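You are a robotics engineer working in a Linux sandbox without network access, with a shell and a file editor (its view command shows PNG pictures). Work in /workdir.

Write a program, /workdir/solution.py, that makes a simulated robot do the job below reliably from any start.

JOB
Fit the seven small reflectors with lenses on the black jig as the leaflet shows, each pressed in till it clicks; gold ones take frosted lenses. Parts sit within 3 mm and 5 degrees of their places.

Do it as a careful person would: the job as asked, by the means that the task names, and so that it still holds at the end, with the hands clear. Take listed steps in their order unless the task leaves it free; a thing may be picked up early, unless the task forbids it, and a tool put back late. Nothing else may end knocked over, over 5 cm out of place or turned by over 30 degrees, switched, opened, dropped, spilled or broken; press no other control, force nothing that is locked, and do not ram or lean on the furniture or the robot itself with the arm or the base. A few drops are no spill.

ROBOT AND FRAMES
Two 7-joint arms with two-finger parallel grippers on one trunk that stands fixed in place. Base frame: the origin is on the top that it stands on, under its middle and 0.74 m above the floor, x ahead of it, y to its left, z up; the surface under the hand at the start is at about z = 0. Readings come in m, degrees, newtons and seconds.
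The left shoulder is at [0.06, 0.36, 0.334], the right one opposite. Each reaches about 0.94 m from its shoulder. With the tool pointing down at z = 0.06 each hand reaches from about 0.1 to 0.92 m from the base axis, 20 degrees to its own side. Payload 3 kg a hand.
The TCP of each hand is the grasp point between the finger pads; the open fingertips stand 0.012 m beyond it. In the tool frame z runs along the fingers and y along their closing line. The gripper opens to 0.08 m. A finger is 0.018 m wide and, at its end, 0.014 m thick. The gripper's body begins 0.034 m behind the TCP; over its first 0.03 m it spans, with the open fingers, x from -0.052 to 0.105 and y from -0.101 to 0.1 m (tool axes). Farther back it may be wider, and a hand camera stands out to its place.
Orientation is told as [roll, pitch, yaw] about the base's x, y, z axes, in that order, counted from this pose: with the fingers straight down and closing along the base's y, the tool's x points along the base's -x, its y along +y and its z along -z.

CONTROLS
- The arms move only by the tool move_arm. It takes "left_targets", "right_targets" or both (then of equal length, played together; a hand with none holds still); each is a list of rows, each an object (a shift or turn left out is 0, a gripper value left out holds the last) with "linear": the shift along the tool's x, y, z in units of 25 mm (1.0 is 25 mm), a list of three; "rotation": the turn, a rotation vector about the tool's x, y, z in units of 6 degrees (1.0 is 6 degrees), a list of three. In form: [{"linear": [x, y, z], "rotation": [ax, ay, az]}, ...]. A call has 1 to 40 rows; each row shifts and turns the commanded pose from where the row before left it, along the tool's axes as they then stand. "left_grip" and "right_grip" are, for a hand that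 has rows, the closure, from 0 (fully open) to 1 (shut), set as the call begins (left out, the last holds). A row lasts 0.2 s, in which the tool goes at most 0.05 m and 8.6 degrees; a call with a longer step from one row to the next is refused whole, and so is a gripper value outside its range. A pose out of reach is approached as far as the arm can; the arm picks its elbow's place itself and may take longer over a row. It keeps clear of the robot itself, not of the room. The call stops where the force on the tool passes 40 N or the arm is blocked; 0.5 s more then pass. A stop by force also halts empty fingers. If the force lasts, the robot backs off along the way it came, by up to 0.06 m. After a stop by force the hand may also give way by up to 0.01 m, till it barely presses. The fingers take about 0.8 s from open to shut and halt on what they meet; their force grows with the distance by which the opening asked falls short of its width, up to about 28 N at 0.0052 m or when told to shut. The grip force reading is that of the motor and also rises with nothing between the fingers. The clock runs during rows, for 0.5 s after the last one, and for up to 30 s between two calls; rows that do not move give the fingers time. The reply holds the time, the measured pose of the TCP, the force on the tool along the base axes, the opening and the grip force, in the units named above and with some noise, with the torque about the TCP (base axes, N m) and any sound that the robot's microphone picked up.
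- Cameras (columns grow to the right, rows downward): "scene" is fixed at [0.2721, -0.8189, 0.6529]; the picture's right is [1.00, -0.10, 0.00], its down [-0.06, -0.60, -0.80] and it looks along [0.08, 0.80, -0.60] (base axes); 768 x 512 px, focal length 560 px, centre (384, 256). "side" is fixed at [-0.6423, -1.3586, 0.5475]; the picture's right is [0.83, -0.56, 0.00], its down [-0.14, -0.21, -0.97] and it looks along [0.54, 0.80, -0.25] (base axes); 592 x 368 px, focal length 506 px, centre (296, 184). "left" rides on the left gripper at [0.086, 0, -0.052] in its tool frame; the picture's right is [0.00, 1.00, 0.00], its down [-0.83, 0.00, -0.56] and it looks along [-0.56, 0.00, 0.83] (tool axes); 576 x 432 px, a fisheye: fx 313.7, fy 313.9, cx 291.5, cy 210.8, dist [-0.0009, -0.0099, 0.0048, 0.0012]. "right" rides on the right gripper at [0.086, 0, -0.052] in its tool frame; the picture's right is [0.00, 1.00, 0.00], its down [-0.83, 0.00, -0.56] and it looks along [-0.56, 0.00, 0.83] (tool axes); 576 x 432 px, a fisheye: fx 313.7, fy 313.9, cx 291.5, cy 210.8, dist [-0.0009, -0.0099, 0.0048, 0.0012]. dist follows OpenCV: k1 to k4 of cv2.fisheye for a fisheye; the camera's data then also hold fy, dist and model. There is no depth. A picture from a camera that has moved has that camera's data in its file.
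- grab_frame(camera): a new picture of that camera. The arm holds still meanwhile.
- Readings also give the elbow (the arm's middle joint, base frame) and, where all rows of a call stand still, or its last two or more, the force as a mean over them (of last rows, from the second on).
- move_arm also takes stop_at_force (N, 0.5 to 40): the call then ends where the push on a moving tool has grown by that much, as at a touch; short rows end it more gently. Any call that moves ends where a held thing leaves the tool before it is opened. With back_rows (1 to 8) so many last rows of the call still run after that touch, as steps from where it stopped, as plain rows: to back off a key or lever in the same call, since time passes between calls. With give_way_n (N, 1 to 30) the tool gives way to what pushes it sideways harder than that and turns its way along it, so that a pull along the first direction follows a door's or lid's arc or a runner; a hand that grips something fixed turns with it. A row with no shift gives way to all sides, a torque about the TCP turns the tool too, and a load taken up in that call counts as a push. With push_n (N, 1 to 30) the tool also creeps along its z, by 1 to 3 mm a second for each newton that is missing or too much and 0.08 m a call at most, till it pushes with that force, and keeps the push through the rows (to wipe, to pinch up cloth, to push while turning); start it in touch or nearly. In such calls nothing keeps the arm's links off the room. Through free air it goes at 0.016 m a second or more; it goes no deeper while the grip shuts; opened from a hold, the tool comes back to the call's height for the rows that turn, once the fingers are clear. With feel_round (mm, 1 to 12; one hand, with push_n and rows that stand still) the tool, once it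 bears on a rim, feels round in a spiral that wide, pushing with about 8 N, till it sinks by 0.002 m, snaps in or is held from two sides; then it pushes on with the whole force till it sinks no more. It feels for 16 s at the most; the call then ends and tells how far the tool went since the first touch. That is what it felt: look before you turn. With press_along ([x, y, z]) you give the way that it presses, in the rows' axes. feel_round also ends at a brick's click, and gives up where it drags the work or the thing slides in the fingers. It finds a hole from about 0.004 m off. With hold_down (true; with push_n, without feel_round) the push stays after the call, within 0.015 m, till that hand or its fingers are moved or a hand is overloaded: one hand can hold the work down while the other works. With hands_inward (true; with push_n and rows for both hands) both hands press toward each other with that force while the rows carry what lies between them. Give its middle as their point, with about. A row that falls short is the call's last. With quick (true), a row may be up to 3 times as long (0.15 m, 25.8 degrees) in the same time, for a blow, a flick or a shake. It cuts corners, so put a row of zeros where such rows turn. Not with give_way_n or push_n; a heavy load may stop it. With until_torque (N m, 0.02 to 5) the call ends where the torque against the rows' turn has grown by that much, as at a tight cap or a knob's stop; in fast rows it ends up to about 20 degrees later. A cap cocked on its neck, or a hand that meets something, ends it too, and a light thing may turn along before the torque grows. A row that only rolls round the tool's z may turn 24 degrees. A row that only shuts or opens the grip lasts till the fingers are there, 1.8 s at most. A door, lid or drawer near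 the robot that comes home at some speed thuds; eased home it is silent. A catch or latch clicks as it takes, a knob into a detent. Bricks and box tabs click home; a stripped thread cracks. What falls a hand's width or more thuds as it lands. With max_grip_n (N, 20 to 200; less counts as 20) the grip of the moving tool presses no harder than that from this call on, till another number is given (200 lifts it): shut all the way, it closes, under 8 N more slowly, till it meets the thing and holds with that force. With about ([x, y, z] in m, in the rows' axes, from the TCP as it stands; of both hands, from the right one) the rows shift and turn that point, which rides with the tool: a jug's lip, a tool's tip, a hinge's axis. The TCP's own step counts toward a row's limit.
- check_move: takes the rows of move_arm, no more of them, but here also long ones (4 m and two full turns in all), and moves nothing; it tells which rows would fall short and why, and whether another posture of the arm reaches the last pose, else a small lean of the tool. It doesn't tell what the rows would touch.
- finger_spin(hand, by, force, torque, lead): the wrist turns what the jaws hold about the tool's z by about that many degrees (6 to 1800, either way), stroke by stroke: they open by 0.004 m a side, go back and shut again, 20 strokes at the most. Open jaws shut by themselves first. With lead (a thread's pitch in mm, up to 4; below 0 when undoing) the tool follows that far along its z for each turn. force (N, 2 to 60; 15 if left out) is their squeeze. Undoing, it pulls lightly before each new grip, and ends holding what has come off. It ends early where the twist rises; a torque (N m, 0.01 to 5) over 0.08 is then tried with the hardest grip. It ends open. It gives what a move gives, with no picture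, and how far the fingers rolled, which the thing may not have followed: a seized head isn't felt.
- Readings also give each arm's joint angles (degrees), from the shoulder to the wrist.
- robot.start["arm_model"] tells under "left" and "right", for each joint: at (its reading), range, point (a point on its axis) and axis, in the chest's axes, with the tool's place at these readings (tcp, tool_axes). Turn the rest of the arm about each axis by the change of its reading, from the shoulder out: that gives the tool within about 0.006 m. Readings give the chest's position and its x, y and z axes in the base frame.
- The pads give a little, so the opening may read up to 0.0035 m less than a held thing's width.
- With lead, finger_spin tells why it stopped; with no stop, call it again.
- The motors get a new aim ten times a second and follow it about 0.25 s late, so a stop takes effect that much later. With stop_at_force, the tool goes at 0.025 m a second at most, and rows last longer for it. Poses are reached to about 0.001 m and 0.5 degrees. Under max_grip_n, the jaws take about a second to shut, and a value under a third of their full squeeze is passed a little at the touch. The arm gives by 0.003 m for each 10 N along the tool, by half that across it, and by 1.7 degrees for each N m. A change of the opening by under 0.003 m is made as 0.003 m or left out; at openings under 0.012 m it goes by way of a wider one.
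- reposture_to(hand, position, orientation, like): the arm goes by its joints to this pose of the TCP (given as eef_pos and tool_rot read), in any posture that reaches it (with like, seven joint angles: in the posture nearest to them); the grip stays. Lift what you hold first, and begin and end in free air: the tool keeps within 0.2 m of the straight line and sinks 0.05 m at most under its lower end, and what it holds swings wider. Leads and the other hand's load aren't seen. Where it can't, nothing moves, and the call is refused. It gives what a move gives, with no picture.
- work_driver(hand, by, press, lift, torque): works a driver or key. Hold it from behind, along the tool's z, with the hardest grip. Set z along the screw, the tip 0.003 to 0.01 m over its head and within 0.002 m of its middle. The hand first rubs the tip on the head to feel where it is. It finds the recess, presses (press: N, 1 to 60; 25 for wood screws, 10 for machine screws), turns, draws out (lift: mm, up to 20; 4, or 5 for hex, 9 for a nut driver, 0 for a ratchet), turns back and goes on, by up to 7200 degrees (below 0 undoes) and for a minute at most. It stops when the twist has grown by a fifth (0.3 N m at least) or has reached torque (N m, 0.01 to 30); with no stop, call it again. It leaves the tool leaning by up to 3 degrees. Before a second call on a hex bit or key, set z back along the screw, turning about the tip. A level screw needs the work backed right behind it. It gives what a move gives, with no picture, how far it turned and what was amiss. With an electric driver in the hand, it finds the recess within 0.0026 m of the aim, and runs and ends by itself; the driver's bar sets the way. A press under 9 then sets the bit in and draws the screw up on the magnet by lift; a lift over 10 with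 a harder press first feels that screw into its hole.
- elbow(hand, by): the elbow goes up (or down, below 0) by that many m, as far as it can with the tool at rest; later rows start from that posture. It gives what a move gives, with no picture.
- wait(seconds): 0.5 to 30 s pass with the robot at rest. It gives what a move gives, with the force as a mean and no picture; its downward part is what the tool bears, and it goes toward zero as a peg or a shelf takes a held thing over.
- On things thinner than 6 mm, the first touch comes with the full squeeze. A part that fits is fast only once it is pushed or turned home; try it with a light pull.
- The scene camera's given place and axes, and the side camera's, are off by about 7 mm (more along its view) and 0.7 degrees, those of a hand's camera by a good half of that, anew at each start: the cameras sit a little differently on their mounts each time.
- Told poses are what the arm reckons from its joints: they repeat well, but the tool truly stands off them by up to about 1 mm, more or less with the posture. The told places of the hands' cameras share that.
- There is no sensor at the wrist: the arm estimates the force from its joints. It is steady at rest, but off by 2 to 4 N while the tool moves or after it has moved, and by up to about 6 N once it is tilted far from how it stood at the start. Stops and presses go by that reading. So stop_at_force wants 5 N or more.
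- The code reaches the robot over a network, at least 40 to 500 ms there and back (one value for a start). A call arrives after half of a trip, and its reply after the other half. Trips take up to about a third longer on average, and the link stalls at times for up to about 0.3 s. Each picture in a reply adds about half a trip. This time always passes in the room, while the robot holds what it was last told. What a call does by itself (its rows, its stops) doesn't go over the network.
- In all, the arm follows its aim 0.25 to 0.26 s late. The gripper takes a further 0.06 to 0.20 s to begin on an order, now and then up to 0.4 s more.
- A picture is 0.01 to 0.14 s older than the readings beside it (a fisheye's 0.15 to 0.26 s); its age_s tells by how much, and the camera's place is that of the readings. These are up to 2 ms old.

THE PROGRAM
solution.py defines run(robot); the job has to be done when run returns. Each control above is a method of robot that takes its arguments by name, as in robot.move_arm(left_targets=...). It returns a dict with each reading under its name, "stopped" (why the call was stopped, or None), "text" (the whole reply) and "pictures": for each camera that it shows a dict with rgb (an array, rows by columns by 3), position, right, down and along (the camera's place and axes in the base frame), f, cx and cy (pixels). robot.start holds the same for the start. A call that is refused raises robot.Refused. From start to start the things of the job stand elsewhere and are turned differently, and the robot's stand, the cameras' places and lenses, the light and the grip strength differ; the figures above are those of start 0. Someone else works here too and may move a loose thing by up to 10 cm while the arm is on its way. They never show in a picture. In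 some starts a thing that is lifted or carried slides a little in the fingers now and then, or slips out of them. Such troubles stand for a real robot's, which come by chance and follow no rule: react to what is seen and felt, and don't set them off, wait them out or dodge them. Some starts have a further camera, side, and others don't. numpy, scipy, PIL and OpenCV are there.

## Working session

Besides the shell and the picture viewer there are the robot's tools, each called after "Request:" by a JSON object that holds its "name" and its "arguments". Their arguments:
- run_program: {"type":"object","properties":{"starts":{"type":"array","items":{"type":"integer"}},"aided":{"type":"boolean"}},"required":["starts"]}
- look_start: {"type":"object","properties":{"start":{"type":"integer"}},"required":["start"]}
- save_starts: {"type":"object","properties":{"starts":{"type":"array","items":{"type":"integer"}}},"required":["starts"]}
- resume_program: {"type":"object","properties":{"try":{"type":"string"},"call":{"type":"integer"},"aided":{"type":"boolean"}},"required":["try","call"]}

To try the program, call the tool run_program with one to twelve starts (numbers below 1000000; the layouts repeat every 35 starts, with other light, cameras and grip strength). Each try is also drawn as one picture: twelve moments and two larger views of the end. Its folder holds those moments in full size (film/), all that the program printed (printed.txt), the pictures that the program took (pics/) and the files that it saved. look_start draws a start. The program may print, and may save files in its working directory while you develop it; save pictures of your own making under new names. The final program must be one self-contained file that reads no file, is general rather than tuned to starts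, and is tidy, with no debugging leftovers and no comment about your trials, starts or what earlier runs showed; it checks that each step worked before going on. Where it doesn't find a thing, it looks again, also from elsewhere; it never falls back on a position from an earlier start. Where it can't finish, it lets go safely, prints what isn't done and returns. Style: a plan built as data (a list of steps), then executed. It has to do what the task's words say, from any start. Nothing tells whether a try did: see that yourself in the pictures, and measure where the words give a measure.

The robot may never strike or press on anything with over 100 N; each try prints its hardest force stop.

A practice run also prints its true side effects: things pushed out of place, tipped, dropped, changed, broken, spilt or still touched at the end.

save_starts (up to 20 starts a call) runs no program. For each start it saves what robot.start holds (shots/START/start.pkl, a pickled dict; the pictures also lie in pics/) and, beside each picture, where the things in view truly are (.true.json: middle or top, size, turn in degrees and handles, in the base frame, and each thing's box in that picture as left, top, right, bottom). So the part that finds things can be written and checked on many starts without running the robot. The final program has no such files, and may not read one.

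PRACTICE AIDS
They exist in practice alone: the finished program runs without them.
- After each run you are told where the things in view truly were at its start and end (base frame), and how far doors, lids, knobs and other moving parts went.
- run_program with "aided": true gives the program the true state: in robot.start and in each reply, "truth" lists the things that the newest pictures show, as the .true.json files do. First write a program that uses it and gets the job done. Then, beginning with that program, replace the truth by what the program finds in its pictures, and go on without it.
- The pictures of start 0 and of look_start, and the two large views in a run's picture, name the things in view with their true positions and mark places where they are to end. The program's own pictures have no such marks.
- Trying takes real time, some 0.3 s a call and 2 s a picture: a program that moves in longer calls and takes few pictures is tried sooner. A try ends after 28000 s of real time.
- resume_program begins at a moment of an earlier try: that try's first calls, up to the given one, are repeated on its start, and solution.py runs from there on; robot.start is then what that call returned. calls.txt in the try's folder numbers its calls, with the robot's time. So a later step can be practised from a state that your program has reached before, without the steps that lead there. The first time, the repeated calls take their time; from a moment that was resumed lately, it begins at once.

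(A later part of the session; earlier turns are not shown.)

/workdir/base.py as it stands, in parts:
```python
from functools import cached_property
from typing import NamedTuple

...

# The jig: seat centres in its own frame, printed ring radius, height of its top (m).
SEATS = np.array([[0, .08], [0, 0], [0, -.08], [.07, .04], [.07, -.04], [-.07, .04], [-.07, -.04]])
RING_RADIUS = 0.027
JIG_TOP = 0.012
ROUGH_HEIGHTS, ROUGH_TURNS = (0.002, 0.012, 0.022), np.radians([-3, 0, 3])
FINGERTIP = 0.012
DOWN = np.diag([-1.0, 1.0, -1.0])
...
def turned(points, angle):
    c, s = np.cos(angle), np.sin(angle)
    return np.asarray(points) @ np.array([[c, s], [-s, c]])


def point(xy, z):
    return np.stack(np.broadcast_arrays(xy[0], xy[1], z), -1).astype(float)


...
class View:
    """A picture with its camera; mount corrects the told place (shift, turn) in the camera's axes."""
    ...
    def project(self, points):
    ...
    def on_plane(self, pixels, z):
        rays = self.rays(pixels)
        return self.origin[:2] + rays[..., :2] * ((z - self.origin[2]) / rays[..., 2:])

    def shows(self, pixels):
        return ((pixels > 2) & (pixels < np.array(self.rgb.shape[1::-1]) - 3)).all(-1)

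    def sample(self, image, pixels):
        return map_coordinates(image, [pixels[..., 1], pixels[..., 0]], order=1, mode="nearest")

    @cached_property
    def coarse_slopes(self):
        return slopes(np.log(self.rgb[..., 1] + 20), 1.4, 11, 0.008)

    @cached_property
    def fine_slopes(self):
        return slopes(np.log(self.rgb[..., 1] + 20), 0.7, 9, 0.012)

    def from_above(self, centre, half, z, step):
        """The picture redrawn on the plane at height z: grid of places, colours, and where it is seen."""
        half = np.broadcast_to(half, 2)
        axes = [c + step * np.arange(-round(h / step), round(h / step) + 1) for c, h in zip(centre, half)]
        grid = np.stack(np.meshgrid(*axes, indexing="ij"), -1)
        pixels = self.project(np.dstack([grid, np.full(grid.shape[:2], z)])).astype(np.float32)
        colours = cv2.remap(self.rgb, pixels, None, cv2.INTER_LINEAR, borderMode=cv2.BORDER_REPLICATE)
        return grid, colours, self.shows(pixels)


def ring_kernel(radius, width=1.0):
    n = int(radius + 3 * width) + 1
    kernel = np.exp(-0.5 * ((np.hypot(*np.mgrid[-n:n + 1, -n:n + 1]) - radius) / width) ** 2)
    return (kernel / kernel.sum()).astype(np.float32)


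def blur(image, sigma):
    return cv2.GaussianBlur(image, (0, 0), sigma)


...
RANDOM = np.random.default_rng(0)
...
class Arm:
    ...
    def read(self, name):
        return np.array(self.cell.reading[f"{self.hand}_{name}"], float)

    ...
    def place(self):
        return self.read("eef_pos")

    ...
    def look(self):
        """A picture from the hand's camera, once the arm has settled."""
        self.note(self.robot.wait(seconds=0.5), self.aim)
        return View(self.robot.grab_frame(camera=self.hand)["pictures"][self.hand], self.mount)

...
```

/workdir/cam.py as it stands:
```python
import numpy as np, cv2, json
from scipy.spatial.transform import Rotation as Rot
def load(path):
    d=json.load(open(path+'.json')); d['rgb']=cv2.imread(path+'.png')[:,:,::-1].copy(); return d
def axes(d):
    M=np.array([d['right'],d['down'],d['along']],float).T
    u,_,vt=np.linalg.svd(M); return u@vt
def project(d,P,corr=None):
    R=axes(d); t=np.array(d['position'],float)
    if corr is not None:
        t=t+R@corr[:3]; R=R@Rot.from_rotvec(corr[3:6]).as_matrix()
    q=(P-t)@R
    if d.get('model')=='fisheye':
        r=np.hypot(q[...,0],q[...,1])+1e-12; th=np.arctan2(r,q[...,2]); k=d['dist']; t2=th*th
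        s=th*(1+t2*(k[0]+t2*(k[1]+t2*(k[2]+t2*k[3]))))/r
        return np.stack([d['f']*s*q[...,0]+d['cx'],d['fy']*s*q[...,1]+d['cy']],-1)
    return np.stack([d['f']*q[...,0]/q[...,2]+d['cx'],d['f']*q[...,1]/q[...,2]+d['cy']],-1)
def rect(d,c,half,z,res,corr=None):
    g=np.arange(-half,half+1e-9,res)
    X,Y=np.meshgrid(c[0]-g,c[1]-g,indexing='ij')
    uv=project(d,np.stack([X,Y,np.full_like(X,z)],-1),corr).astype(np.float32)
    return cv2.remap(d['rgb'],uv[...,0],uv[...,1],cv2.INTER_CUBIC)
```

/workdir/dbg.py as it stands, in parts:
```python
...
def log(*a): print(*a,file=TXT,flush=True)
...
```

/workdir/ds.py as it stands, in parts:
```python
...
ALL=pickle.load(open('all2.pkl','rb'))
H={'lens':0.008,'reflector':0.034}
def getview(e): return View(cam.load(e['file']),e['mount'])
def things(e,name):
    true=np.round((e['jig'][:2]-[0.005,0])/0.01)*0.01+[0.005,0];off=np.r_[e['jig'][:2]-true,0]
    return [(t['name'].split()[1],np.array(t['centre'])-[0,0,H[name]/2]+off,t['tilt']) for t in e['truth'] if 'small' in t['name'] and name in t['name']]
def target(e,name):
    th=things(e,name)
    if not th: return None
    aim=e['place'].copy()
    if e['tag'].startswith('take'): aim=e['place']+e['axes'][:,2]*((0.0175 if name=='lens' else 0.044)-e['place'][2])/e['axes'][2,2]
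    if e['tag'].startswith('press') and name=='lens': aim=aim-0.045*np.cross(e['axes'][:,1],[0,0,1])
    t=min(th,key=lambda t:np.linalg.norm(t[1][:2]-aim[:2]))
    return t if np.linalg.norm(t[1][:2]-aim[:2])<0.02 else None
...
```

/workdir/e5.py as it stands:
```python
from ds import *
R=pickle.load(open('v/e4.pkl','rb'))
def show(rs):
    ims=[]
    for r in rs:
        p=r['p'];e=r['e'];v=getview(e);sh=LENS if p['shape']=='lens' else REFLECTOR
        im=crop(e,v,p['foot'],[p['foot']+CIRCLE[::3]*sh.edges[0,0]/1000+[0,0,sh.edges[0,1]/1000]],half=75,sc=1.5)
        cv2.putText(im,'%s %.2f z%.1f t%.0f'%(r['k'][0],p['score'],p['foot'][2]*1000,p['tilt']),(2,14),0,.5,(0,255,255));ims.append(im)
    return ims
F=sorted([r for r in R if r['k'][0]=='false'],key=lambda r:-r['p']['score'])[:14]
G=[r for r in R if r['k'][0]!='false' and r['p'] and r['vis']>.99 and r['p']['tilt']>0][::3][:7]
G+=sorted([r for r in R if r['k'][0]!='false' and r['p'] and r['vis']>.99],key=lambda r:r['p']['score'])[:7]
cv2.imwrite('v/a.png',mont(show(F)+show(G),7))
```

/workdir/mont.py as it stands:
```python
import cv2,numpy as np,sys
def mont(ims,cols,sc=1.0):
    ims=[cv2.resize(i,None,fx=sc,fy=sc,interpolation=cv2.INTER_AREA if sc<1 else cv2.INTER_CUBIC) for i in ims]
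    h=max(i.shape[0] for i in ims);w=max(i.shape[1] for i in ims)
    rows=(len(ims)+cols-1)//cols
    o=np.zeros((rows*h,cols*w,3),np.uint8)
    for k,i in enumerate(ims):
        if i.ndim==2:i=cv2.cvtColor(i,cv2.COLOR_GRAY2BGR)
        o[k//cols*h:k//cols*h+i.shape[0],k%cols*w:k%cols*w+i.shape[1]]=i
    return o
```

View /workdir/v/a.png

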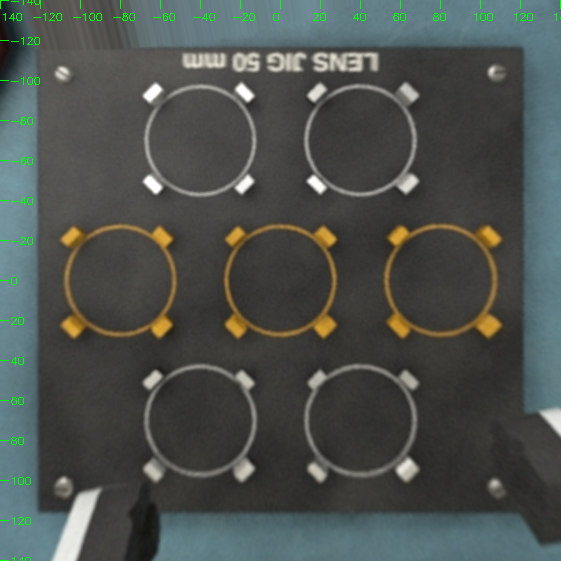

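```bash
cd /workdir && python - <<'EOF'
s=open('base.py').read()
a=s.index("    @cached_property\n    def coarse");b=s.index("    def from_above")
s=s[:a]+s[b:]
s=s.replace('''return View(self.robot.grab_frame(camera=self.hand)["pictures"][self.hand], self.mount)''','''return Sight(self.robot.grab_frame(camera=self.hand)["pictures"][self.hand], self.mount, self.jig)''')
s=s.replace("RING_RADIUS = 0.027\n","PLATE = (0.116, 0.121)\nRING_RADIUS = 0.027\n").replace("printed ring radius, height","half its size, printed ring radius, height")
s=s.replace("JIG_TOP = 0.012\n","JIG_TOP = 0.012\nTRAY_FLOOR = 0.004\n")
s=s.replace("from functools import cached_property\n","")
open('base.py','w').write(s)
EOF
cat > parts.py <<'EOF'


# ---------------------------------------------------------------- the parts

class Shape(NamedTuple):
    name: str
    hand: str
    edges: np.ndarray  # Circles that show: radius, height (mm); weights for brightening outward, for any edge.
    profile: tuple  # Heights over the foot, and the radius at each.
    tip_height: float  # Of the fingertips over the foot, in the grip.
    width: float
    opening: float
    squeeze: float
    hover: float
    seat_height: float  # Of the foot over the jig, laid in but not pressed.
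    seat_yaws: range
    stand_off: float

    @property
    def height(self):
        return self.profile[0][-1]


LENS = Shape(
    name="lens", hand="left",
    edges=np.array([(27.4, 7.6, -1, 0), (25.7, 7.3, .4, 0), (25, 2.4, -.6, 0), (23.8, 2.2, .4, 0), (27.4, 0, -.5, 0)]),
    profile=((0, 0.008), (0.0275, 0.0275)), tip_height=0.0013, width=0.054, opening=0.068, squeeze=20,
    hover=0.058, seat_height=0, seat_yaws=range(-180, 180, 90), stand_off=0)
REFLECTOR = Shape(
    name="reflector", hand="right",
    edges=np.array([(8.9, 33.7, .5, 1), (10.7, 33.7, -.5, 0), (22.3, 3, .6, 0), (24.9, 2.5, -.3, .6)]),
    profile=((0, 0.012, 0.026, 0.034), (0.025, 0.021, 0.011, 0.01)), tip_height=0.0268, width=0.02, opening=0.08,
    squeeze=200, hover=0.1, seat_height=0.0034, seat_yaws=range(-180, 180, 15), stand_off=0.045)
SHAPES = {"frosted": LENS, "clear": LENS, "gold": REFLECTOR, "silver": REFLECTOR}
CIRCLE = np.array([[np.cos(angle), np.sin(angle), 0] for angle in np.radians(np.arange(0, 360, 7.5))])
LIMIT=0.1


def slopes(colours, sigma, reach, floor):
    """The brightness gradient along columns and rows, as a share of the strongest edge nearby."""
    down, right = np.gradient(blur(np.log(colours[..., 1] + 20), sigma))
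    strongest = cv2.dilate(right ** 2 + down ** 2, np.ones((reach, reach)))
    return np.dstack([right, down]) / np.sqrt(strongest + floor ** 2)[..., None]


class Sight(View):
    """A hand camera's picture, in which parts are found by their circular edges."""

    def __init__(self, picture, mount, jig):
        super().__init__(picture, mount)
        self.jig = jig
        self.coarse, self.fine = slopes(self.rgb, 1.4, 11, 0.008), slopes(self.rgb, 0.7, 9, 0.012)

    def likeness(self, field, shape, poses):
        """How well the edges fit a part at each pose: rows of its foot and its turns about x and y."""
        circles = np.array([CIRCLE * radius + [0, 0, height] for radius, height in shape.edges[:, :2] / 1000])
        turns = Rotation.from_rotvec(np.c_[poses[:, 3:], np.zeros(len(poses))]).as_matrix()
        pixels = self.project(poses[:, None, None, :3] + circles @ turns.transpose(0, 2, 1)[:, None]).astype(np.float32)
        tangent = np.roll(pixels, 1, 2) - np.roll(pixels, -1, 2)
        tangent /= np.linalg.norm(tangent, axis=-1, keepdims=True) + 1e-9
        slope = cv2.remap(field, pixels.reshape(len(poses), -1, 2), None, cv2.INTER_LINEAR).reshape(pixels.shape)
        outward = slope[..., 0] * tangent[..., 1] - slope[..., 1] * tangent[..., 0]
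        across = abs(outward) - abs((slope * tangent).sum(-1))
        weights = shape.edges[:, 2:] / abs(shape.edges[:, 2:]).sum()
        return outward.mean(2) @ weights[:, 0] + across.mean(2) @ weights[:, 1]

    def fit(self, shape, pose, spread):
        """The part that fits best near a pose, by drawing ever closer samples round the best ones."""
        count = 50 + 6 * np.count_nonzero(spread) ** 2
        for field, rounds, share in ((self.coarse, 3, 1), (self.fine, 7, 0.5)):
            scatter = np.diag(np.square(spread) * share ** 2)
            for _ in range(rounds):
                poses = RANDOM.multivariate_normal(pose, scatter, count)
                best = poses[np.argsort(-self.likeness(field, shape, poses))[:count // 8]]
                pose, scatter = best.mean(0), 0.7 * np.cov(best.T) + 0.2 * scatter
        return Part(self, shape, pose, self.likeness(self.fine, shape, pose[None])[0])

    def fit_freely(self, shape, foot):
        return self.fit(shape, np.r_[foot, 0, 0], [0.002, 0.002, 0.002, 0.1, 0.1])

    def levels(self, shape, foot):
        """The heights at which a part's foot can rest there, the likeliest first."""
        if (abs(turned(foot[:2] - self.jig[:2], -self.jig[3])) < PLATE).all():
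            return JIG_TOP + np.unique([0, 0.003 * (shape is REFLECTOR)])[::-1]
        return TRAY_FLOOR, 0

    def measure(self, shape, foot):
        """The part that shows near this place, taken as lying flat unless it plainly does not; or None."""
        middle, levels = self.project(foot + [0, 0, shape.height / 2]), self.levels(shape, foot)
        flat = max((self.fit(shape, np.r_[self.on_plane(middle, z + shape.height / 2), z, 0, 0], [0.002, 0.002, 0, 0, 0])
                    for z in levels), key=lambda part: part.score + 0.02 * (part.foot[2] > levels[0] - 0.001))
        free = self.fit_freely(shape, flat.foot + [0, 0, 0.002])
        rise = free.foot[2] - levels[0]
        askew = free.score > flat.score + 0.04 and rise > -0.002 and (free.tilt > 6 or rise > 0.0045)
        part = free if askew else flat
        part.other=free
        return part if part.score > LIMIT else None

    def spot(self, shape, centre, half):
        """All the parts of this shape that show within half of the centre."""
        peaks = []
        for level in (TRAY_FLOOR, JIG_TOP + 0.003):
            votes = 0
            for radius, height, rising, any_edge in shape.edges:
                grid, colours, seen = self.from_above(centre[:2], half + 0.03, level + height / 1000, 0.001)
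                slope = slopes(colours, 0.8, 7, 0.012) @ [1, 1j] * seen
                ring = ring_kernel(radius, 0.6)
                inward = np.exp(1j * np.arctan2(*(len(ring) // 2 - np.indices(ring.shape))))
                votes += rising * fftconvolve(slope, ring / inward, "same").real
                votes += any_edge * fftconvolve(slope ** 2 / (abs(slope) + 1e-9), ring / inward ** 2, "same").real
            votes = votes / abs(shape.edges[:, 2:]).sum() * (abs(grid - centre[:2]).max(-1) < half)
            best = (votes == cv2.dilate(votes, np.ones((41, 41)))) & (votes > 0.13)
            peaks += [(vote, point(place, level)) for vote, place in zip(votes[best], grid[best])]
        parts = []
        for _, foot in sorted(peaks, key=lambda peak: -peak[0])[:24]:
            if all(part.distance(foot) > 0.03 for part in parts):
                parts += filter(None, [self.measure(shape, foot)])
        return parts


class Part:
    def __init__(self, view, shape, pose, score):
        self.view, self.shape, self.score = view, shape, score
        self.foot, self.tilt = pose[:3], np.degrees(np.hypot(*pose[3:]))
        self.seat = None

    def distance(self, place):
        return np.linalg.norm(self.foot[:2] - place[:2])

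    def colours(self, radii, heights):
        points = np.concatenate([self.foot + CIRCLE * radius + [0, 0, z] for radius, z in np.broadcast(radii, heights)])
        pixels = self.view.project(points)
        return np.stack([self.view.sample(channel, pixels) for channel in np.moveaxis(self.view.rgb, -1, 0)], -1)
EOF
sed -i "s/return View(cam.load(e\['file'\]),e\['mount'\])/return Sight(cam.load(e['file']),e['mount'],e['jig'])/" ds.py
cat > e4.py <<'EOF'
from ds import *
from multiprocessing import Pool
def one(e):
    R=[]
    shape=LENS if e['hand']=='left' else REFLECTOR
    v=getview(e);t0=time.time();far=e['tag'].endswith('search')
    c,h=(np.array([0.32,e['place'][1]]),0.2) if far else (e['place'][:2],0.1)
    P=v.spot(shape,c,h);dt=time.time()-t0
    T=[t for t in things(e,shape.name)]
    def d(p):
        if p is None: return None
        x=dict(p.__dict__);x['view']=None;x['shape']=shape.name;o=x.pop('other',p);x['free']=(o.score,o.foot,o.tilt);x['kind']=getattr(p,'kind',None)
        if shape is LENS: x['in']=p.colours([.004,.008,.012,.016,.02],.002);x['out']=p.colours([.031,.033],0)
        else: x['in']=p.colours([.014,.017,.02],[.021,.017,.013])
        return x
    for t in T:
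        px=v.project(t[1]+CIRCLE*0.027+[0,0,.004]);vis=v.shows(px).mean()
        m=[p for p in P if p.distance(t[1])<0.012]
        if abs(t[1][:2]-c).max()<h-0.003:
            R.append(dict(k=(t[0],'tilt' if t[2]>2 else 'jig' if t[1][2]>.008 else 'tray','far' if far else 'near'),vis=vis,p=d(m[0] if m else None),t=t,e=e,dt=dt,low=px[:,1].max()))
    for p in P:
        if all(p.distance(t[1])>0.012 for t in T): R.append(dict(k=('false',shape.name,'far' if far else 'near'),p=d(p),e=e,vis=1,dt=dt,low=0))
    return R
E=[e for e in ALL if e['tag'].endswith('search') or (e['tag'][:3] in('tak','fit','com') and e['n']%2)]
if len(sys.argv)>1: E=[e for e in E if sys.argv[1] in e['hand']+e['run']]
R=sum(Pool(2).map(one,E),[])
for k in sorted({r['k'] for r in R}):
    r=[x for x in R if x['k']==k and x['vis']>0.99 and x['low']<310];f=[x for x in r if x['p']]
    s=np.sort([x['p']['score'] for x in f])
    if k[0]=='false' or not f: print(k,len(r),'score',s[-8:]);continue
    d=np.array([x['p']['foot']-x['t'][1] for x in f])*1000;h=np.hypot(*d[:,:2].T)
    print(k,len(f),'/',len(r),'score',s[:3],np.median(s).round(2),'xy %.2f max %.1f'%(np.median(h),h.max()),'zbad',(abs(d[:,2])>1.6).sum(),'tilted',sum(x['p']['tilt']>0.1 for x in f),'wrong kind',sum(x['p']['kind']!=k[0] for x in f),'t %.1f'%np.mean([x['dt'] for x in f]))
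pickle.dump(R,open('v/e4.pkl','wb'))
EOF
time OMP_NUM_THREADS=1 python e4.py; python - <<'EOF'
import pickle,numpy as np,collections
np.set_printoptions(linewidth=200,suppress=True,precision=2)
R=pickle.load(open('/workdir/v/e4.pkl','rb'));G=collections.defaultdict(list)
for r in R:
    if r['p'] and r['k'][0]!='false' and r['vis']>.99:
        p=r['p']
        if p['shape']=='lens': G[r['k'][:2]+(r['e']['run'],)].append(np.r_[np.percentile(p['in'].mean(1),20),np.median(p['out'].mean(1))])
        else: c=p['in']+10;G[r['k'][:2]].append(np.r_[np.percentile(c[:,2]/c[:,1],[25,50,75]),(c[:,2].sum()/c[:,1].sum())])
for k in sorted(G): g=np.array(G[k]);print(k,len(g),g.min(0),g.max(0))
EOF
```

```text
('clear', 'jig', 'near') 1 / 1 score [0.414] 0.41 xy 0.81 max 0.8 zbad 0 tilted 0 wrong kind 1 t 0.6
('clear', 'tray', 'far') 28 / 28 score [0.316 0.321 0.352] 0.39 xy 0.55 max 1.2 zbad 0 tilted 0 wrong kind 28 t 2.2
('clear', 'tray', 'near') 18 / 18 score [0.438 0.443 0.447] 0.49 xy 0.64 max 1.2 zbad 0 tilted 0 wrong kind 18 t 0.8
('false', 'lens', 'far') 42 score [0.16  0.16  0.16  0.162 0.162 0.165 0.173 0.175]
('false', 'lens', 'near') 61 score [0.225 0.249 0.252 0.261 0.265 0.312 0.327 0.367]
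('false', 'reflector', 'far') 16 score [0.123 0.124 0.126 0.127 0.131 0.134 0.138 0.147]
('false', 'reflector', 'near') 9 score [0.106 0.107 0.108 0.119 0.12  0.123 0.124 0.133]
('frosted', 'jig', 'near') 11 / 11 score [0.361 0.368 0.393] 0.43 xy 0.48 max 0.7 zbad 0 tilted 0 wrong kind 11 t 0.7
('frosted', 'tray', 'far') 15 / 15 score [0.372 0.381 0.381] 0.39 xy 0.36 max 0.7 zbad 4 tilted 5 wrong kind 15 t 2.3
('frosted', 'tray', 'near') 10 / 10 score [0.385 0.389 0.424] 0.47 xy 0.41 max 0.9 zbad 0 tilted 0 wrong kind 10 t 0.9
('gold', 'tray', 'far') 13 / 13 score [0.365 0.378 0.397] 0.45 xy 0.56 max 1.4 zbad 0 tilted 0 wrong kind 13 t 1.8
('gold', 'tray', 'near') 21 / 21 score [0.415 0.471 0.496] 0.53 xy 0.44 max 1.4 zbad 0 tilted 0 wrong kind 21 t 0.8
('silver', 'tray', 'far') 18 / 18 score [0.435 0.439 0.452] 0.47 xy 0.74 max 1.1 zbad 0 tilted 0 wrong kind 18 t 1.8
('silver', 'tray', 'near') 36 / 36 score [0.389 0.403 0.424] 0.57 xy 0.55 max 1.5 zbad 0 tilted 0 wrong kind 36 t 0.5
('clear', 'jig', '023_start36') 2 [48.69 42.  ] [51.74 42.62]
('clear', 'jig', '023_start38') 2 [45.67 36.05] [58.35 49.28]
('clear', 'jig', '023_start40') 2 [55.67 45.81] [57.46 48.15]
('clear', 'jig', '023_start43') 3 [50.53 39.61] [67.04 59.13]
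('clear', 'tray', '023_start36') 17 [26.95 34.07] [69.66 54.25]
('clear', 'tray', '023_start38') 14 [27.37 34.84] [69.75 56.21]
('clear', 'tray', '023_start40') 10 [34.65 42.82] [83.9  58.69]
('clear', 'tray', '023_start43') 16 [42.14 41.08] [77.22 62.69]
('frosted', 'jig', '023_start36') 4 [30.65 43.21] [129.66  52.29]
('frosted', 'jig', '023_start38') 6 [28.1  39.31] [137.83  53.31]
('frosted', 'jig', '023_start40') 4 [34.53 45.09] [143.54  72.21]
('frosted', 'jig', '023_start43') 5 [35.66 49.08] [144.72  81.39]
('frosted', 'tray', '023_start36') 11 [112.54  34.33] [131.69  53.11]
('frosted', 'tray', '023_start38') 6 [106.87  32.58] [130.37  53.52]
('frosted', 'tray', '023_start40') 6 [132.02  39.99] [140.73  56.67]
('frosted', 'tray', '023_start43') 6 [129.63  42.67] [148.3   54.72]
('gold', 'tray') 35 [0.42 0.46 0.52 0.5 ] [0.52 0.58 0.68 0.67]
('silver', 'tray') 75 [0.84 0.89 0.9  0.86] [0.99 1.   1.02 1.01]
real	0m38.986s
user	1m8.673s
sys	0m1.753s
```

```bash
cd /workdir && cat > e6.py <<'EOF'
from ds import *
from multiprocessing import Pool
def one(e):
    tag=e['tag'][:3]
    shape=LENS if e['hand']=='left' or tag=='pre' else REFLECTOR
    if tag=='pre' and e['place'][2]<0.09: return
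    t=target(e,shape.name)
    if not t: return
    v=getview(e);st=t[1]+np.r_[RANDOM.normal(0,0.001,2),0]
    p=v.fit_freely(shape,st) if tag=='lay' else v.measure(shape,st)
    if p is None: return (tag,t[0]),np.full(8,np.nan)
    o=getattr(p,'other',p)
    return (tag,t[0]),np.r_[(p.foot-t[1])*1000,p.tilt-t[2],p.score,o.score-p.score,o.tilt,(o.foot[2]-t[1][2])*1000]
E=[e for e in ALL if e['tag'][:3] in('tak','fit','lay','pre','com')]
G=collections.defaultdict(list)
for r in Pool(2).map(one,E):
    if r: G[r[0]].append(r[1])
for k in sorted(G):
    r=np.array(G[k]);n=len(r);r=r[np.isfinite(r[:,0])];h=np.hypot(*r[:,:2].T)
    print(k,len(r),n,'xy rms %.2f max %.1f | z %.1f..%.1f | tilt max %.1f | score %.2f..%.2f | free gain %.2f tilt %.1f z %.1f..%.1f'%(np.sqrt((h**2).mean()),h.max(),r[:,2].min(),r[:,2].max(),abs(r[:,3]).max(),r[:,4].min(),r[:,4].max(),r[:,5].max(),r[:,6].max(),r[:,7].min(),r[:,7].max()))
EOF
OMP_NUM_THREADS=1 python e6.py; sed -i 's/^G=.*/G=[]/;s/^G+=.*//' e5.py; python e5.py
```

```text
('fit', 'clear') 16 16 xy rms 0.68 max 1.2 | z -0.0..0.6 | tilt max 7.3 | score 0.30..0.49 | free gain 0.09 tilt 7.3 z 0.3..1.8
('fit', 'frosted') 12 12 xy rms 0.52 max 0.9 | z -0.0..-0.0 | tilt max 0.0 | score 0.41..0.49 | free gain 0.02 tilt 0.8 z -0.4..0.5
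('fit', 'gold') 12 12 xy rms 2.67 max 4.3 | z 1.0..8.3 | tilt max 7.4 | score 0.21..0.32 | free gain 0.09 tilt 8.3 z 2.7..8.3
('fit', 'silver') 16 16 xy rms 0.97 max 1.9 | z 1.0..1.0 | tilt max 0.0 | score 0.24..0.45 | free gain 0.18 tilt 5.5 z 1.3..5.2
('lay', 'clear') 16 16 xy rms 0.61 max 1.0 | z -0.6..0.9 | tilt max 3.2 | score 0.39..0.53 | free gain 0.00 tilt 3.2 z -0.6..0.9
('lay', 'frosted') 12 12 xy rms 0.62 max 1.0 | z -0.4..0.6 | tilt max 0.7 | score 0.38..0.51 | free gain 0.00 tilt 0.7 z -0.4..0.6
('pre', 'clear') 16 16 xy rms 0.54 max 0.9 | z -0.0..-0.0 | tilt max 0.0 | score 0.29..0.43 | free gain 0.08 tilt 4.8 z 0.9..2.3
('pre', 'frosted') 13 13 xy rms 0.51 max 0.7 | z -0.0..0.0 | tilt max 0.0 | score 0.33..0.44 | free gain 0.04 tilt 10.6 z -0.3..1.8
('tak', 'clear') 18 18 xy rms 0.70 max 1.2 | z 0.0..0.0 | tilt max 0.0 | score 0.42..0.58 | free gain 0.07 tilt 2.5 z 0.3..1.5
('tak', 'frosted') 12 12 xy rms 0.47 max 0.9 | z 0.0..0.0 | tilt max 0.0 | score 0.38..0.52 | free gain 0.02 tilt 3.0 z -0.5..0.7
('tak', 'gold') 13 13 xy rms 0.58 max 1.5 | z 0.0..0.0 | tilt max 0.0 | score 0.41..0.62 | free gain 0.11 tilt 2.5 z -1.8..2.0
('tak', 'silver') 16 16 xy rms 0.65 max 1.5 | z 0.0..0.0 | tilt max 0.0 | score 0.39..0.64 | free gain 0.12 tilt 2.6 z -1.9..2.6
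```

View /workdir/v/a.png

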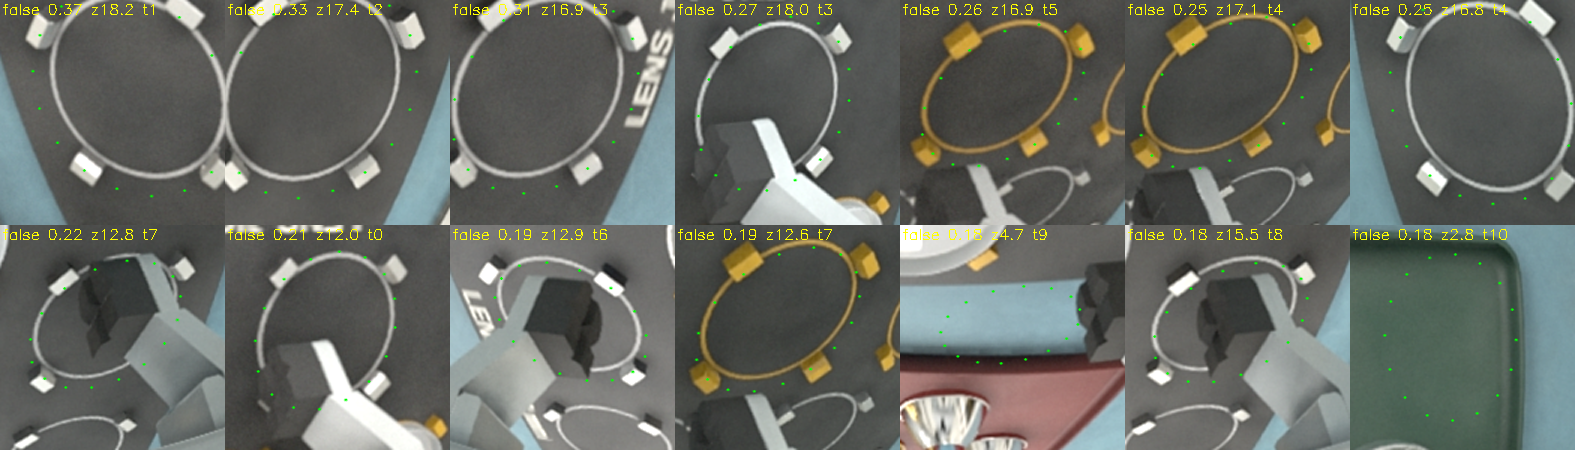

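```bash
cd /workdir && cat > e7.py <<'EOF'
from ds import *
import json
G=collections.defaultdict(list);ims=[]
def feats(p):
    i=p.colours([.004,.008,.012,.016,.02],.002);o=p.colours([.031,.033],0)
    a=np.percentile(i.min(1),25);b=np.percentile(o.min(1),40)
    return [a,b,a/b,a/(b+10),a/(b+25)]
for n in range(35):
    f=f'shots/{n}/pics/000_left';v=Sight(cam.load(f),np.zeros(6),np.array([9,9,0,0.]))
    T=json.load(open(f+'.true.json'));T=T if isinstance(T,list) else T['things']
    for t in T:
        if 'small' in t['name'] and 'lens' in t['name']:
            foot=np.array(t['centre'])-[0,0,.004];px=v.project(foot+CIRCLE*.035)
            if not v.shows(px).all() or px[:,1].max()>290: continue
            p=v.fit(LENS,np.r_[foot,0,0],[.005,.005,0.003,0,0])
            if p.score>.2: G['shots',t['name']].append(feats(p))
    ims.append(cv2.imread(f+'.png'))
for e in ALL:
    v=None
    if e['tag'][:3] not in('tak','fit','loo','pre') or (e['hand']=='right' and e['tag'][:3]!='pre'): continue
    for k,foot,tilt in things(e,'lens'):
        v=v or getview(e);px=v.project(foot+CIRCLE*.033)
        if not v.shows(px).all() or ((px[:,1]>285)&(abs(px[:,0]-v.centre[0])>80)).any(): continue
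        if e['tag'][:3]=='pre' and (e['place'][2]<.09 or np.linalg.norm(foot-target(e,'lens')[1])>0): continue
        G[e['tag'][:3],k].append(feats(Part(v,LENS,np.r_[foot,0,0],1)))
for k in sorted(G): g=np.array(G[k]);print(k,len(g),g.min(0).round(2),g.max(0).round(2))
cv2.imwrite('v/a.png',mont(ims,7,0.35))
EOF
python e7.py
```

```text
('fit', 'clear') 19 [35.27 33.39  0.99  0.77  0.58] [71.83 59.    1.41  1.14  0.89]
('fit', 'frosted') 35 [113.13  34.11   1.99   1.76   1.49] [158.11  74.83   3.7    2.98   2.31]
('loo', 'clear') 45 [48.   32.36  1.14  0.95  0.75] [193.69  66.51   2.91   2.53   2.12]
('loo', 'frosted') 37 [105.47  33.7    2.17   1.87   1.55] [202.7   67.16   3.68   3.12   2.53]
('pre', 'clear') 16 [39.86 30.33  1.02  0.89  0.67] [74.39 68.77  1.42  1.11  0.89]
('pre', 'frosted') 13 [115.    34.24   2.71   2.3    1.81] [164.23  60.67   3.81   3.04   2.33]
('shots', 'small clear lens') 19 [45.71 32.25  1.09  0.91  0.73] [70.19 58.96  1.74  1.34  1.  ]
('shots', 'small frosted lens') 38 [104.23  31.89   1.95   1.67   1.38] [156.61  67.79   3.68   2.86   2.15]
('tak', 'clear') 41 [34.05 27.97  1.03  0.79  0.59] [79.64 60.45  1.97  1.49  1.1 ]
('tak', 'frosted') 21 [104.83  25.92   1.48   1.33   1.15] [146.    85.24   4.04   3.03   2.27]
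```

View /workdir/v/a.png

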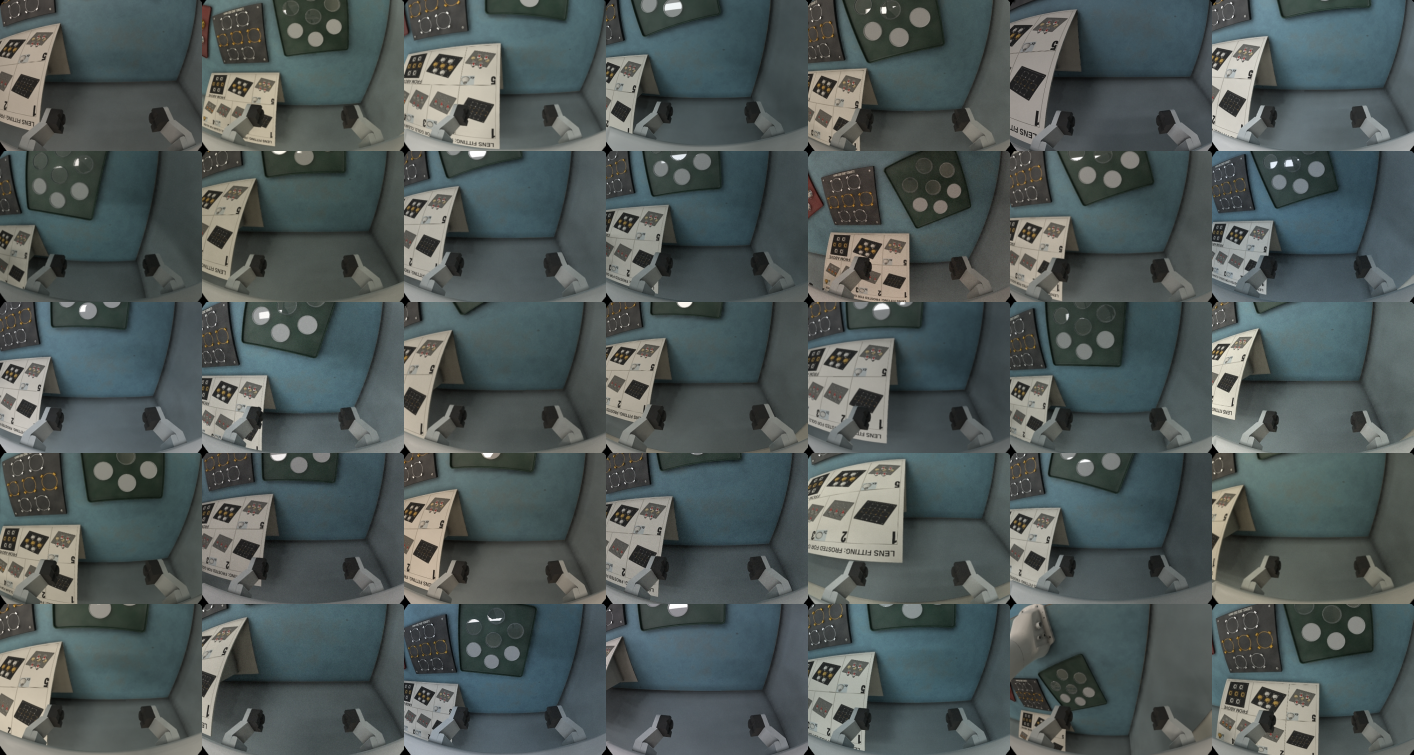

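```bash
cd /workdir && python - <<'EOF'
s=open('parts.py').read()
a=s.index("LIMIT=0.1")
s=s[:a]+'''

def slopes(colours, sigma, reach, floor):
    """The brightness gradient along columns and rows, as a share of the strongest edge nearby."""
    down, right = np.gradient(blur(np.log(colours[..., 1] + 20), sigma))
    strongest = cv2.dilate(right ** 2 + down ** 2, np.ones((reach, reach)))
    return np.dstack([right, down]) / np.sqrt(strongest + floor ** 2)[..., None]


class Sight(View):
    """A hand camera's picture, in which parts are found by their circular edges.

    A pose is a part's foot (the middle of its underside) and its turns about x and y.
    """

    def __init__(self, picture, mount, jig):
        super().__init__(picture, mount)
        self.jig = jig
        self.coarse, self.fine = slopes(self.rgb, 1.4, 11, 0.008), slopes(self.rgb, 0.7, 9, 0.012)

    def responses(self, field, shape, poses):
        """What each of the shape's circles adds to its likeness at each pose; a perfect match sums to one."""
        circles = np.array([CIRCLE * radius + [0, 0, height] for radius, height in shape.edges[:, :2] / 1000])
        turns = Rotation.from_rotvec(np.c_[poses[:, 3:], np.zeros(len(poses))]).as_matrix()
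        pixels = self.project(poses[:, None, None, :3] + circles @ turns.transpose(0, 2, 1)[:, None]).astype(np.float32)
        tangent = np.roll(pixels, 1, 2) - np.roll(pixels, -1, 2)
        tangent /= np.linalg.norm(tangent, axis=-1, keepdims=True) + 1e-9
        slope = cv2.remap(field, pixels.reshape(len(poses), -1, 2), None, cv2.INTER_LINEAR).reshape(pixels.shape)
        outward = slope[..., 0] * tangent[..., 1] - slope[..., 1] * tangent[..., 0]
        across = abs(outward) - abs((slope * tangent).sum(-1))
        weights = shape.edges[:, 2:] / abs(shape.edges[:, 2:]).sum()
        return outward.mean(2) * weights[:, 0] + across.mean(2) * weights[:, 1]

    def fit(self, shape, foot, ground=None):
        """The part that fits best near a place: level at that height, or in any pose above a ground that is given."""
        pose = np.r_[foot, 0, 0]
        spread, count = ([0.002, 0.002, 0, 0, 0], 80) if ground is None else ([0.002, 0.002, 0.003, 0.12, 0.12], 240)
        for field, rounds, share in ((self.coarse, 3, 1), (self.fine, 7, 0.5)):
            scatter = np.diag(np.square(spread) * share ** 2)
            for _ in range(rounds):
                poses = RANDOM.multivariate_normal(pose, scatter, count)
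                if ground is not None:
                    poses[:, 2] = np.maximum(poses[:, 2], ground + shape.radius * np.sin(np.hypot(*poses[:, 3:].T)))
                best = poses[np.argsort(-self.responses(field, shape, poses).sum(1))[:count // 8]]
                pose, scatter = best.mean(0), 0.7 * np.cov(best.T) + 0.2 * scatter
        return Part(self, shape, pose)

    def levels(self, shape, foot):
        """The heights at which a part's foot can rest there, the likeliest first."""
        if (abs(turned(foot[:2] - self.jig[:2], -self.jig[3])) < PLATE).all():
            return sorted({JIG_TOP + shape.seat_height, JIG_TOP}, reverse=True)
        return TRAY_FLOOR, 0

    def measure(self, shape, foot):
        """The part that shows near this place, taken as lying flat unless it plainly does not; or None."""
        middle, levels = self.project(foot + [0, 0, shape.height / 2]), self.levels(shape, foot)
        flat = max((self.fit(shape, point(self.on_plane(middle, z + shape.height / 2), z)) for z in levels),
                   key=lambda part: part.score + 0.02 * (part.foot[2] > levels[0] - 0.001))
        free = self.fit(shape, flat.foot + [0, 0, 0.003], ground=levels[-1])
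        askew = free.score > flat.score + 0.04 and (free.tilt > 6 or free.foot[2] > levels[0] + 0.004)
        return next((part for part in [free] * int(askew) + [flat] if part.real), None)

    def spot(self, shape, centre, half):
        """All the parts of this shape that show within half of the centre."""
        peaks = []
        for level in (TRAY_FLOOR, JIG_TOP + 0.003):
            votes = 0
            for radius, height, rising, any_edge in shape.edges:
                grid, colours, seen = self.from_above(centre[:2], half + 0.03, level + height / 1000, 0.001)
                slope = slopes(colours, 0.8, 7, 0.012) @ [1, 1j] * seen
                ring = ring_kernel(radius, 0.6)
                inward = np.exp(1j * np.arctan2(*(len(ring) // 2 - np.indices(ring.shape))))
                votes += rising * fftconvolve(slope, ring / inward, "same").real
                votes += any_edge * fftconvolve(slope ** 2 / (abs(slope) + 1e-9), ring / inward ** 2, "same").real
            votes = votes / abs(shape.edges[:, 2:]).sum() * (abs(grid - centre[:2]).max(-1) < half)
            best = (votes == cv2.dilate(votes, np.ones((25, 25)))) & (votes > 0.13)
            peaks += [(vote, point(place, level)) for vote, place in zip(votes[best], grid[best])]
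        parts = []
        for _, foot in sorted(peaks, key=lambda peak: -peak[0])[:30]:
            if self.unhidden(shape, foot) and all(part.distance(foot) > shape.spacing for part in parts):
                parts += filter(None, [self.measure(shape, foot)])
        return parts

    def unhidden(self, shape, foot):
        """Whether a part there lies inside the picture and clear of the open fingers."""
        pixels = self.project(np.r_[foot + shape.radius * CIRCLE, foot + 0.01 * CIRCLE + [0, 0, shape.height]])
        aside, down = ((pixels - self.centre) / self.focal).T
        return np.mean(self.shows(pixels) & ((down < 0.25) | ((abs(aside) < 0.27) & (down < 0.6)))) > 0.9

    def colours(self, points):
        pixels = self.project(points)
        return np.stack([self.sample(channel, pixels) for channel in np.moveaxis(self.rgb, -1, 0)], -1)

    def roughness(self, points):
        """The share of each row of points that lies on edges."""
        edges = np.linalg.norm(np.gradient(blur(np.log(self.rgb + 20), 1), axis=(0, 1)), axis=(0, 3)) > 0.05
        return self.sample(edges.astype(float), self.project(points)).mean(-1)


class Part:
    def __init__(self, sight, shape, pose):
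        self.sight, self.shape, self.seat = sight, shape, None
        self.foot, self.tilt = pose[:3], np.degrees(np.hypot(*pose[3:]))
        responses = sight.responses(sight.fine, shape, pose[None])[0]
        self.score = responses.sum()
        self.real = self.score > shape.least_score and responses[0] > 0.05
        self.kind = self.lens_kind() if shape is LENS else self.reflector_kind()

    def distance(self, place):
        return np.linalg.norm(self.foot[:2] - place[:2])

    def colours(self, *circles):
        return self.sight.colours(np.concatenate([self.foot + radius * CIRCLE + [0, 0, z] for radius, z in circles]))

    def lens_kind(self):
        """A frosted lens is whiter than its ground all over; a clear one only where it glares."""
        inside = self.colours(*[(radius, 0.002) for radius in (0.006, 0.011, 0.016, 0.021)]).min(1)
        outside = self.colours((0.031, 0), (0.033, 0)).min(1)
        self.white=np.percentile(inside, 10) / (np.percentile(outside, 25) + 40)
        return "frosted" if np.percentile(inside, 10) > np.percentile(outside, 25) + 40 else "clear"

    def reflector_kind(self):
        _, green, blue = self.colours((0.014, 0.021), (0.017, 0.017), (0.02, 0.013)).T + 10
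        self.white=np.median(blue / green)
        return "gold" if np.median(blue / green) < 0.75 else "silver"

    def clutter(self, yaws):
        """A cost for rims and the like where the fingers come down beside a lens."""
        pads = [[x, side * y] for x in np.linspace(-0.013, 0.013, 12) for y in np.linspace(0.034, 0.051, 10) for side in (-1, 1)]
        points = np.array([point(turned(pads, yaw).T, 0.004) for yaw in np.radians(yaws)])
        return 5 * self.sight.roughness(self.foot + points) if self.shape is LENS else 0
'''
s=s.replace('''    profile: tuple ''','''    least_score: float
    spacing: float  # The least distance between two of them.
    profile: tuple ''')
s=s.replace('''        return self.profile[0][-1]
''','''        return self.profile[0][-1]

    @property
    def radius(self):
        return self.profile[1][0]
''')
s=s.replace("    profile=((0, 0.008)","    least_score=0.23, spacing=0.012,\n    profile=((0, 0.008)").replace("    profile=((0, 0.012","    least_score=0.19, spacing=0.025,\n    profile=((0, 0.012")
open('parts.py','w').write(s)
s=open('e6.py').read().replace("v.fit_freely(shape,st)","v.fit(shape,st,0)");open('e6.py','w').write(s)
s=open('e4.py').read()
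s=s.replace("x['view']=None","x['sight']=None").replace("""        if shape is LENS: x['in']=p.colours([.004,.008,.012,.016,.02],.002);x['out']=p.colours([.031,.033],0)
        else: x['in']=p.colours([.014,.017,.02],[.021,.017,.013])
""","").replace("vis=v.shows(px).mean()","vis=v.unhidden(shape,t[1])").replace(" and x['low']<310","").replace("and e['n']%2","and (e['n']%2 or e['tag'][:3]=='fit')").replace("'t %.1f'%np.mean([x['dt'] for x in f])","'white %.2f..%.2f'%(min(x['p']['white'] for x in f),max(x['p']['white'] for x in f))")
open('e4.py','w').write(s)
EOF
export OMP_NUM_THREADS=1; python e4.py; python e6.py | cut -c1-110
```

```text
('clear', 'jig', 'near') 18 / 18 score [0.301 0.305 0.31 ] 0.39 xy 0.46 max 0.9 zbad 0 tilted 0 wrong kind 0 white 0.49..0.75
('clear', 'tray', 'far') 28 / 28 score [0.316 0.321 0.352] 0.39 xy 0.55 max 1.2 zbad 0 tilted 0 wrong kind 0 white 0.58..0.85
('clear', 'tray', 'near') 18 / 18 score [0.439 0.443 0.447] 0.49 xy 0.64 max 1.2 zbad 0 tilted 0 wrong kind 0 white 0.49..0.90
('false', 'reflector', 'near') 7 score [0.2   0.243 0.244 0.256 0.265 0.269 0.276]
('frosted', 'jig', 'near') 34 / 34 score [0.324 0.345 0.347] 0.44 xy 0.42 max 1.0 zbad 0 tilted 0 wrong kind 0 white 1.37..1.95
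('frosted', 'tray', 'far') 15 / 15 score [0.372 0.381 0.381] 0.39 xy 0.37 max 0.9 zbad 5 tilted 5 wrong kind 0 white 1.48..1.73
('frosted', 'tray', 'near') 13 / 13 score [0.329 0.358 0.384] 0.44 xy 0.39 max 0.9 zbad 0 tilted 0 wrong kind 0 white 1.62..1.89
('gold', 'jig', 'near') 31 / 31 score [0.193 0.245 0.247] 0.31 xy 1.37 max 5.9 zbad 13 tilted 13 wrong kind 0 white 0.53..0.62
('gold', 'tray', 'far') 14 / 14 score [0.365 0.378 0.397] 0.45 xy 0.53 max 1.4 zbad 0 tilted 0 wrong kind 0 white 0.46..0.57
('gold', 'tray', 'near') 20 / 20 score [0.414 0.471 0.496] 0.53 xy 0.44 max 1.4 zbad 0 tilted 0 wrong kind 0 white 0.50..0.56
('silver', 'jig', 'near') 21 / 21 score [0.253 0.291 0.293] 0.4 xy 0.71 max 3.4 zbad 2 tilted 2 wrong kind 0 white 0.93..1.02
('silver', 'tray', 'far') 18 / 18 score [0.436 0.439 0.452] 0.47 xy 0.75 max 1.1 zbad 0 tilted 0 wrong kind 0 white 0.89..0.99
('silver', 'tray', 'near') 41 / 41 score [0.389 0.403 0.424] 0.57 xy 0.55 max 1.5 zbad 0 tilted 0 wrong kind 0 white 0.89..1.00
('fit', 'clear') 16 16 xy rms 0.59 max 0.9 | z -0.0..-0.0 | tilt max 0.0 | score 0.30..0.49 | free gain 0.00 t
('fit', 'frosted') 12 12 xy rms 0.51 max 0.9 | z -0.0..-0.0 | tilt max 0.0 | score 0.41..0.49 | free gain 0.00
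('fit', 'gold') 12 12 xy rms 2.70 max 4.6 | z 1.4..14.3 | tilt max 11.1 | score 0.25..0.36 | free gain 0.00 ti
('fit', 'silver') 16 16 xy rms 1.71 max 3.4 | z 1.4..7.2 | tilt max 4.8 | score 0.29..0.46 | free gain 0.00 ti
('lay', 'clear') 16 16 xy rms 0.60 max 1.0 | z -0.7..0.8 | tilt max 3.0 | score 0.38..0.53 | free gain 0.00 ti
('lay', 'frosted') 12 12 xy rms 0.71 max 1.4 | z -0.6..0.6 | tilt max 4.5 | score 0.30..0.51 | free gain 0.00 
('pre', 'clear') 16 16 xy rms 0.54 max 0.9 | z -0.0..-0.0 | tilt max 0.0 | score 0.29..0.43 | free gain 0.00 t
('pre', 'frosted') 13 13 xy rms 0.51 max 0.7 | z -0.0..-0.0 | tilt max 0.0 | score 0.33..0.44 | free gain 0.00
('tak', 'clear') 18 18 xy rms 0.70 max 1.2 | z 0.0..0.0 | tilt max 0.0 | score 0.42..0.58 | free gain 0.00 til
('tak', 'frosted') 12 12 xy rms 0.47 max 0.9 | z -0.0..0.0 | tilt max 0.0 | score 0.38..0.52 | free gain 0.00 
('tak', 'gold') 13 13 xy rms 0.58 max 1.4 | z 0.0..0.0 | tilt max 0.0 | score 0.41..0.62 | free gain 0.00 tilt
('tak', 'silver') 16 16 xy rms 0.65 max 1.5 | z -0.0..0.0 | tilt max 0.0 | score 0.39..0.64 | free gain 0.00 t
```

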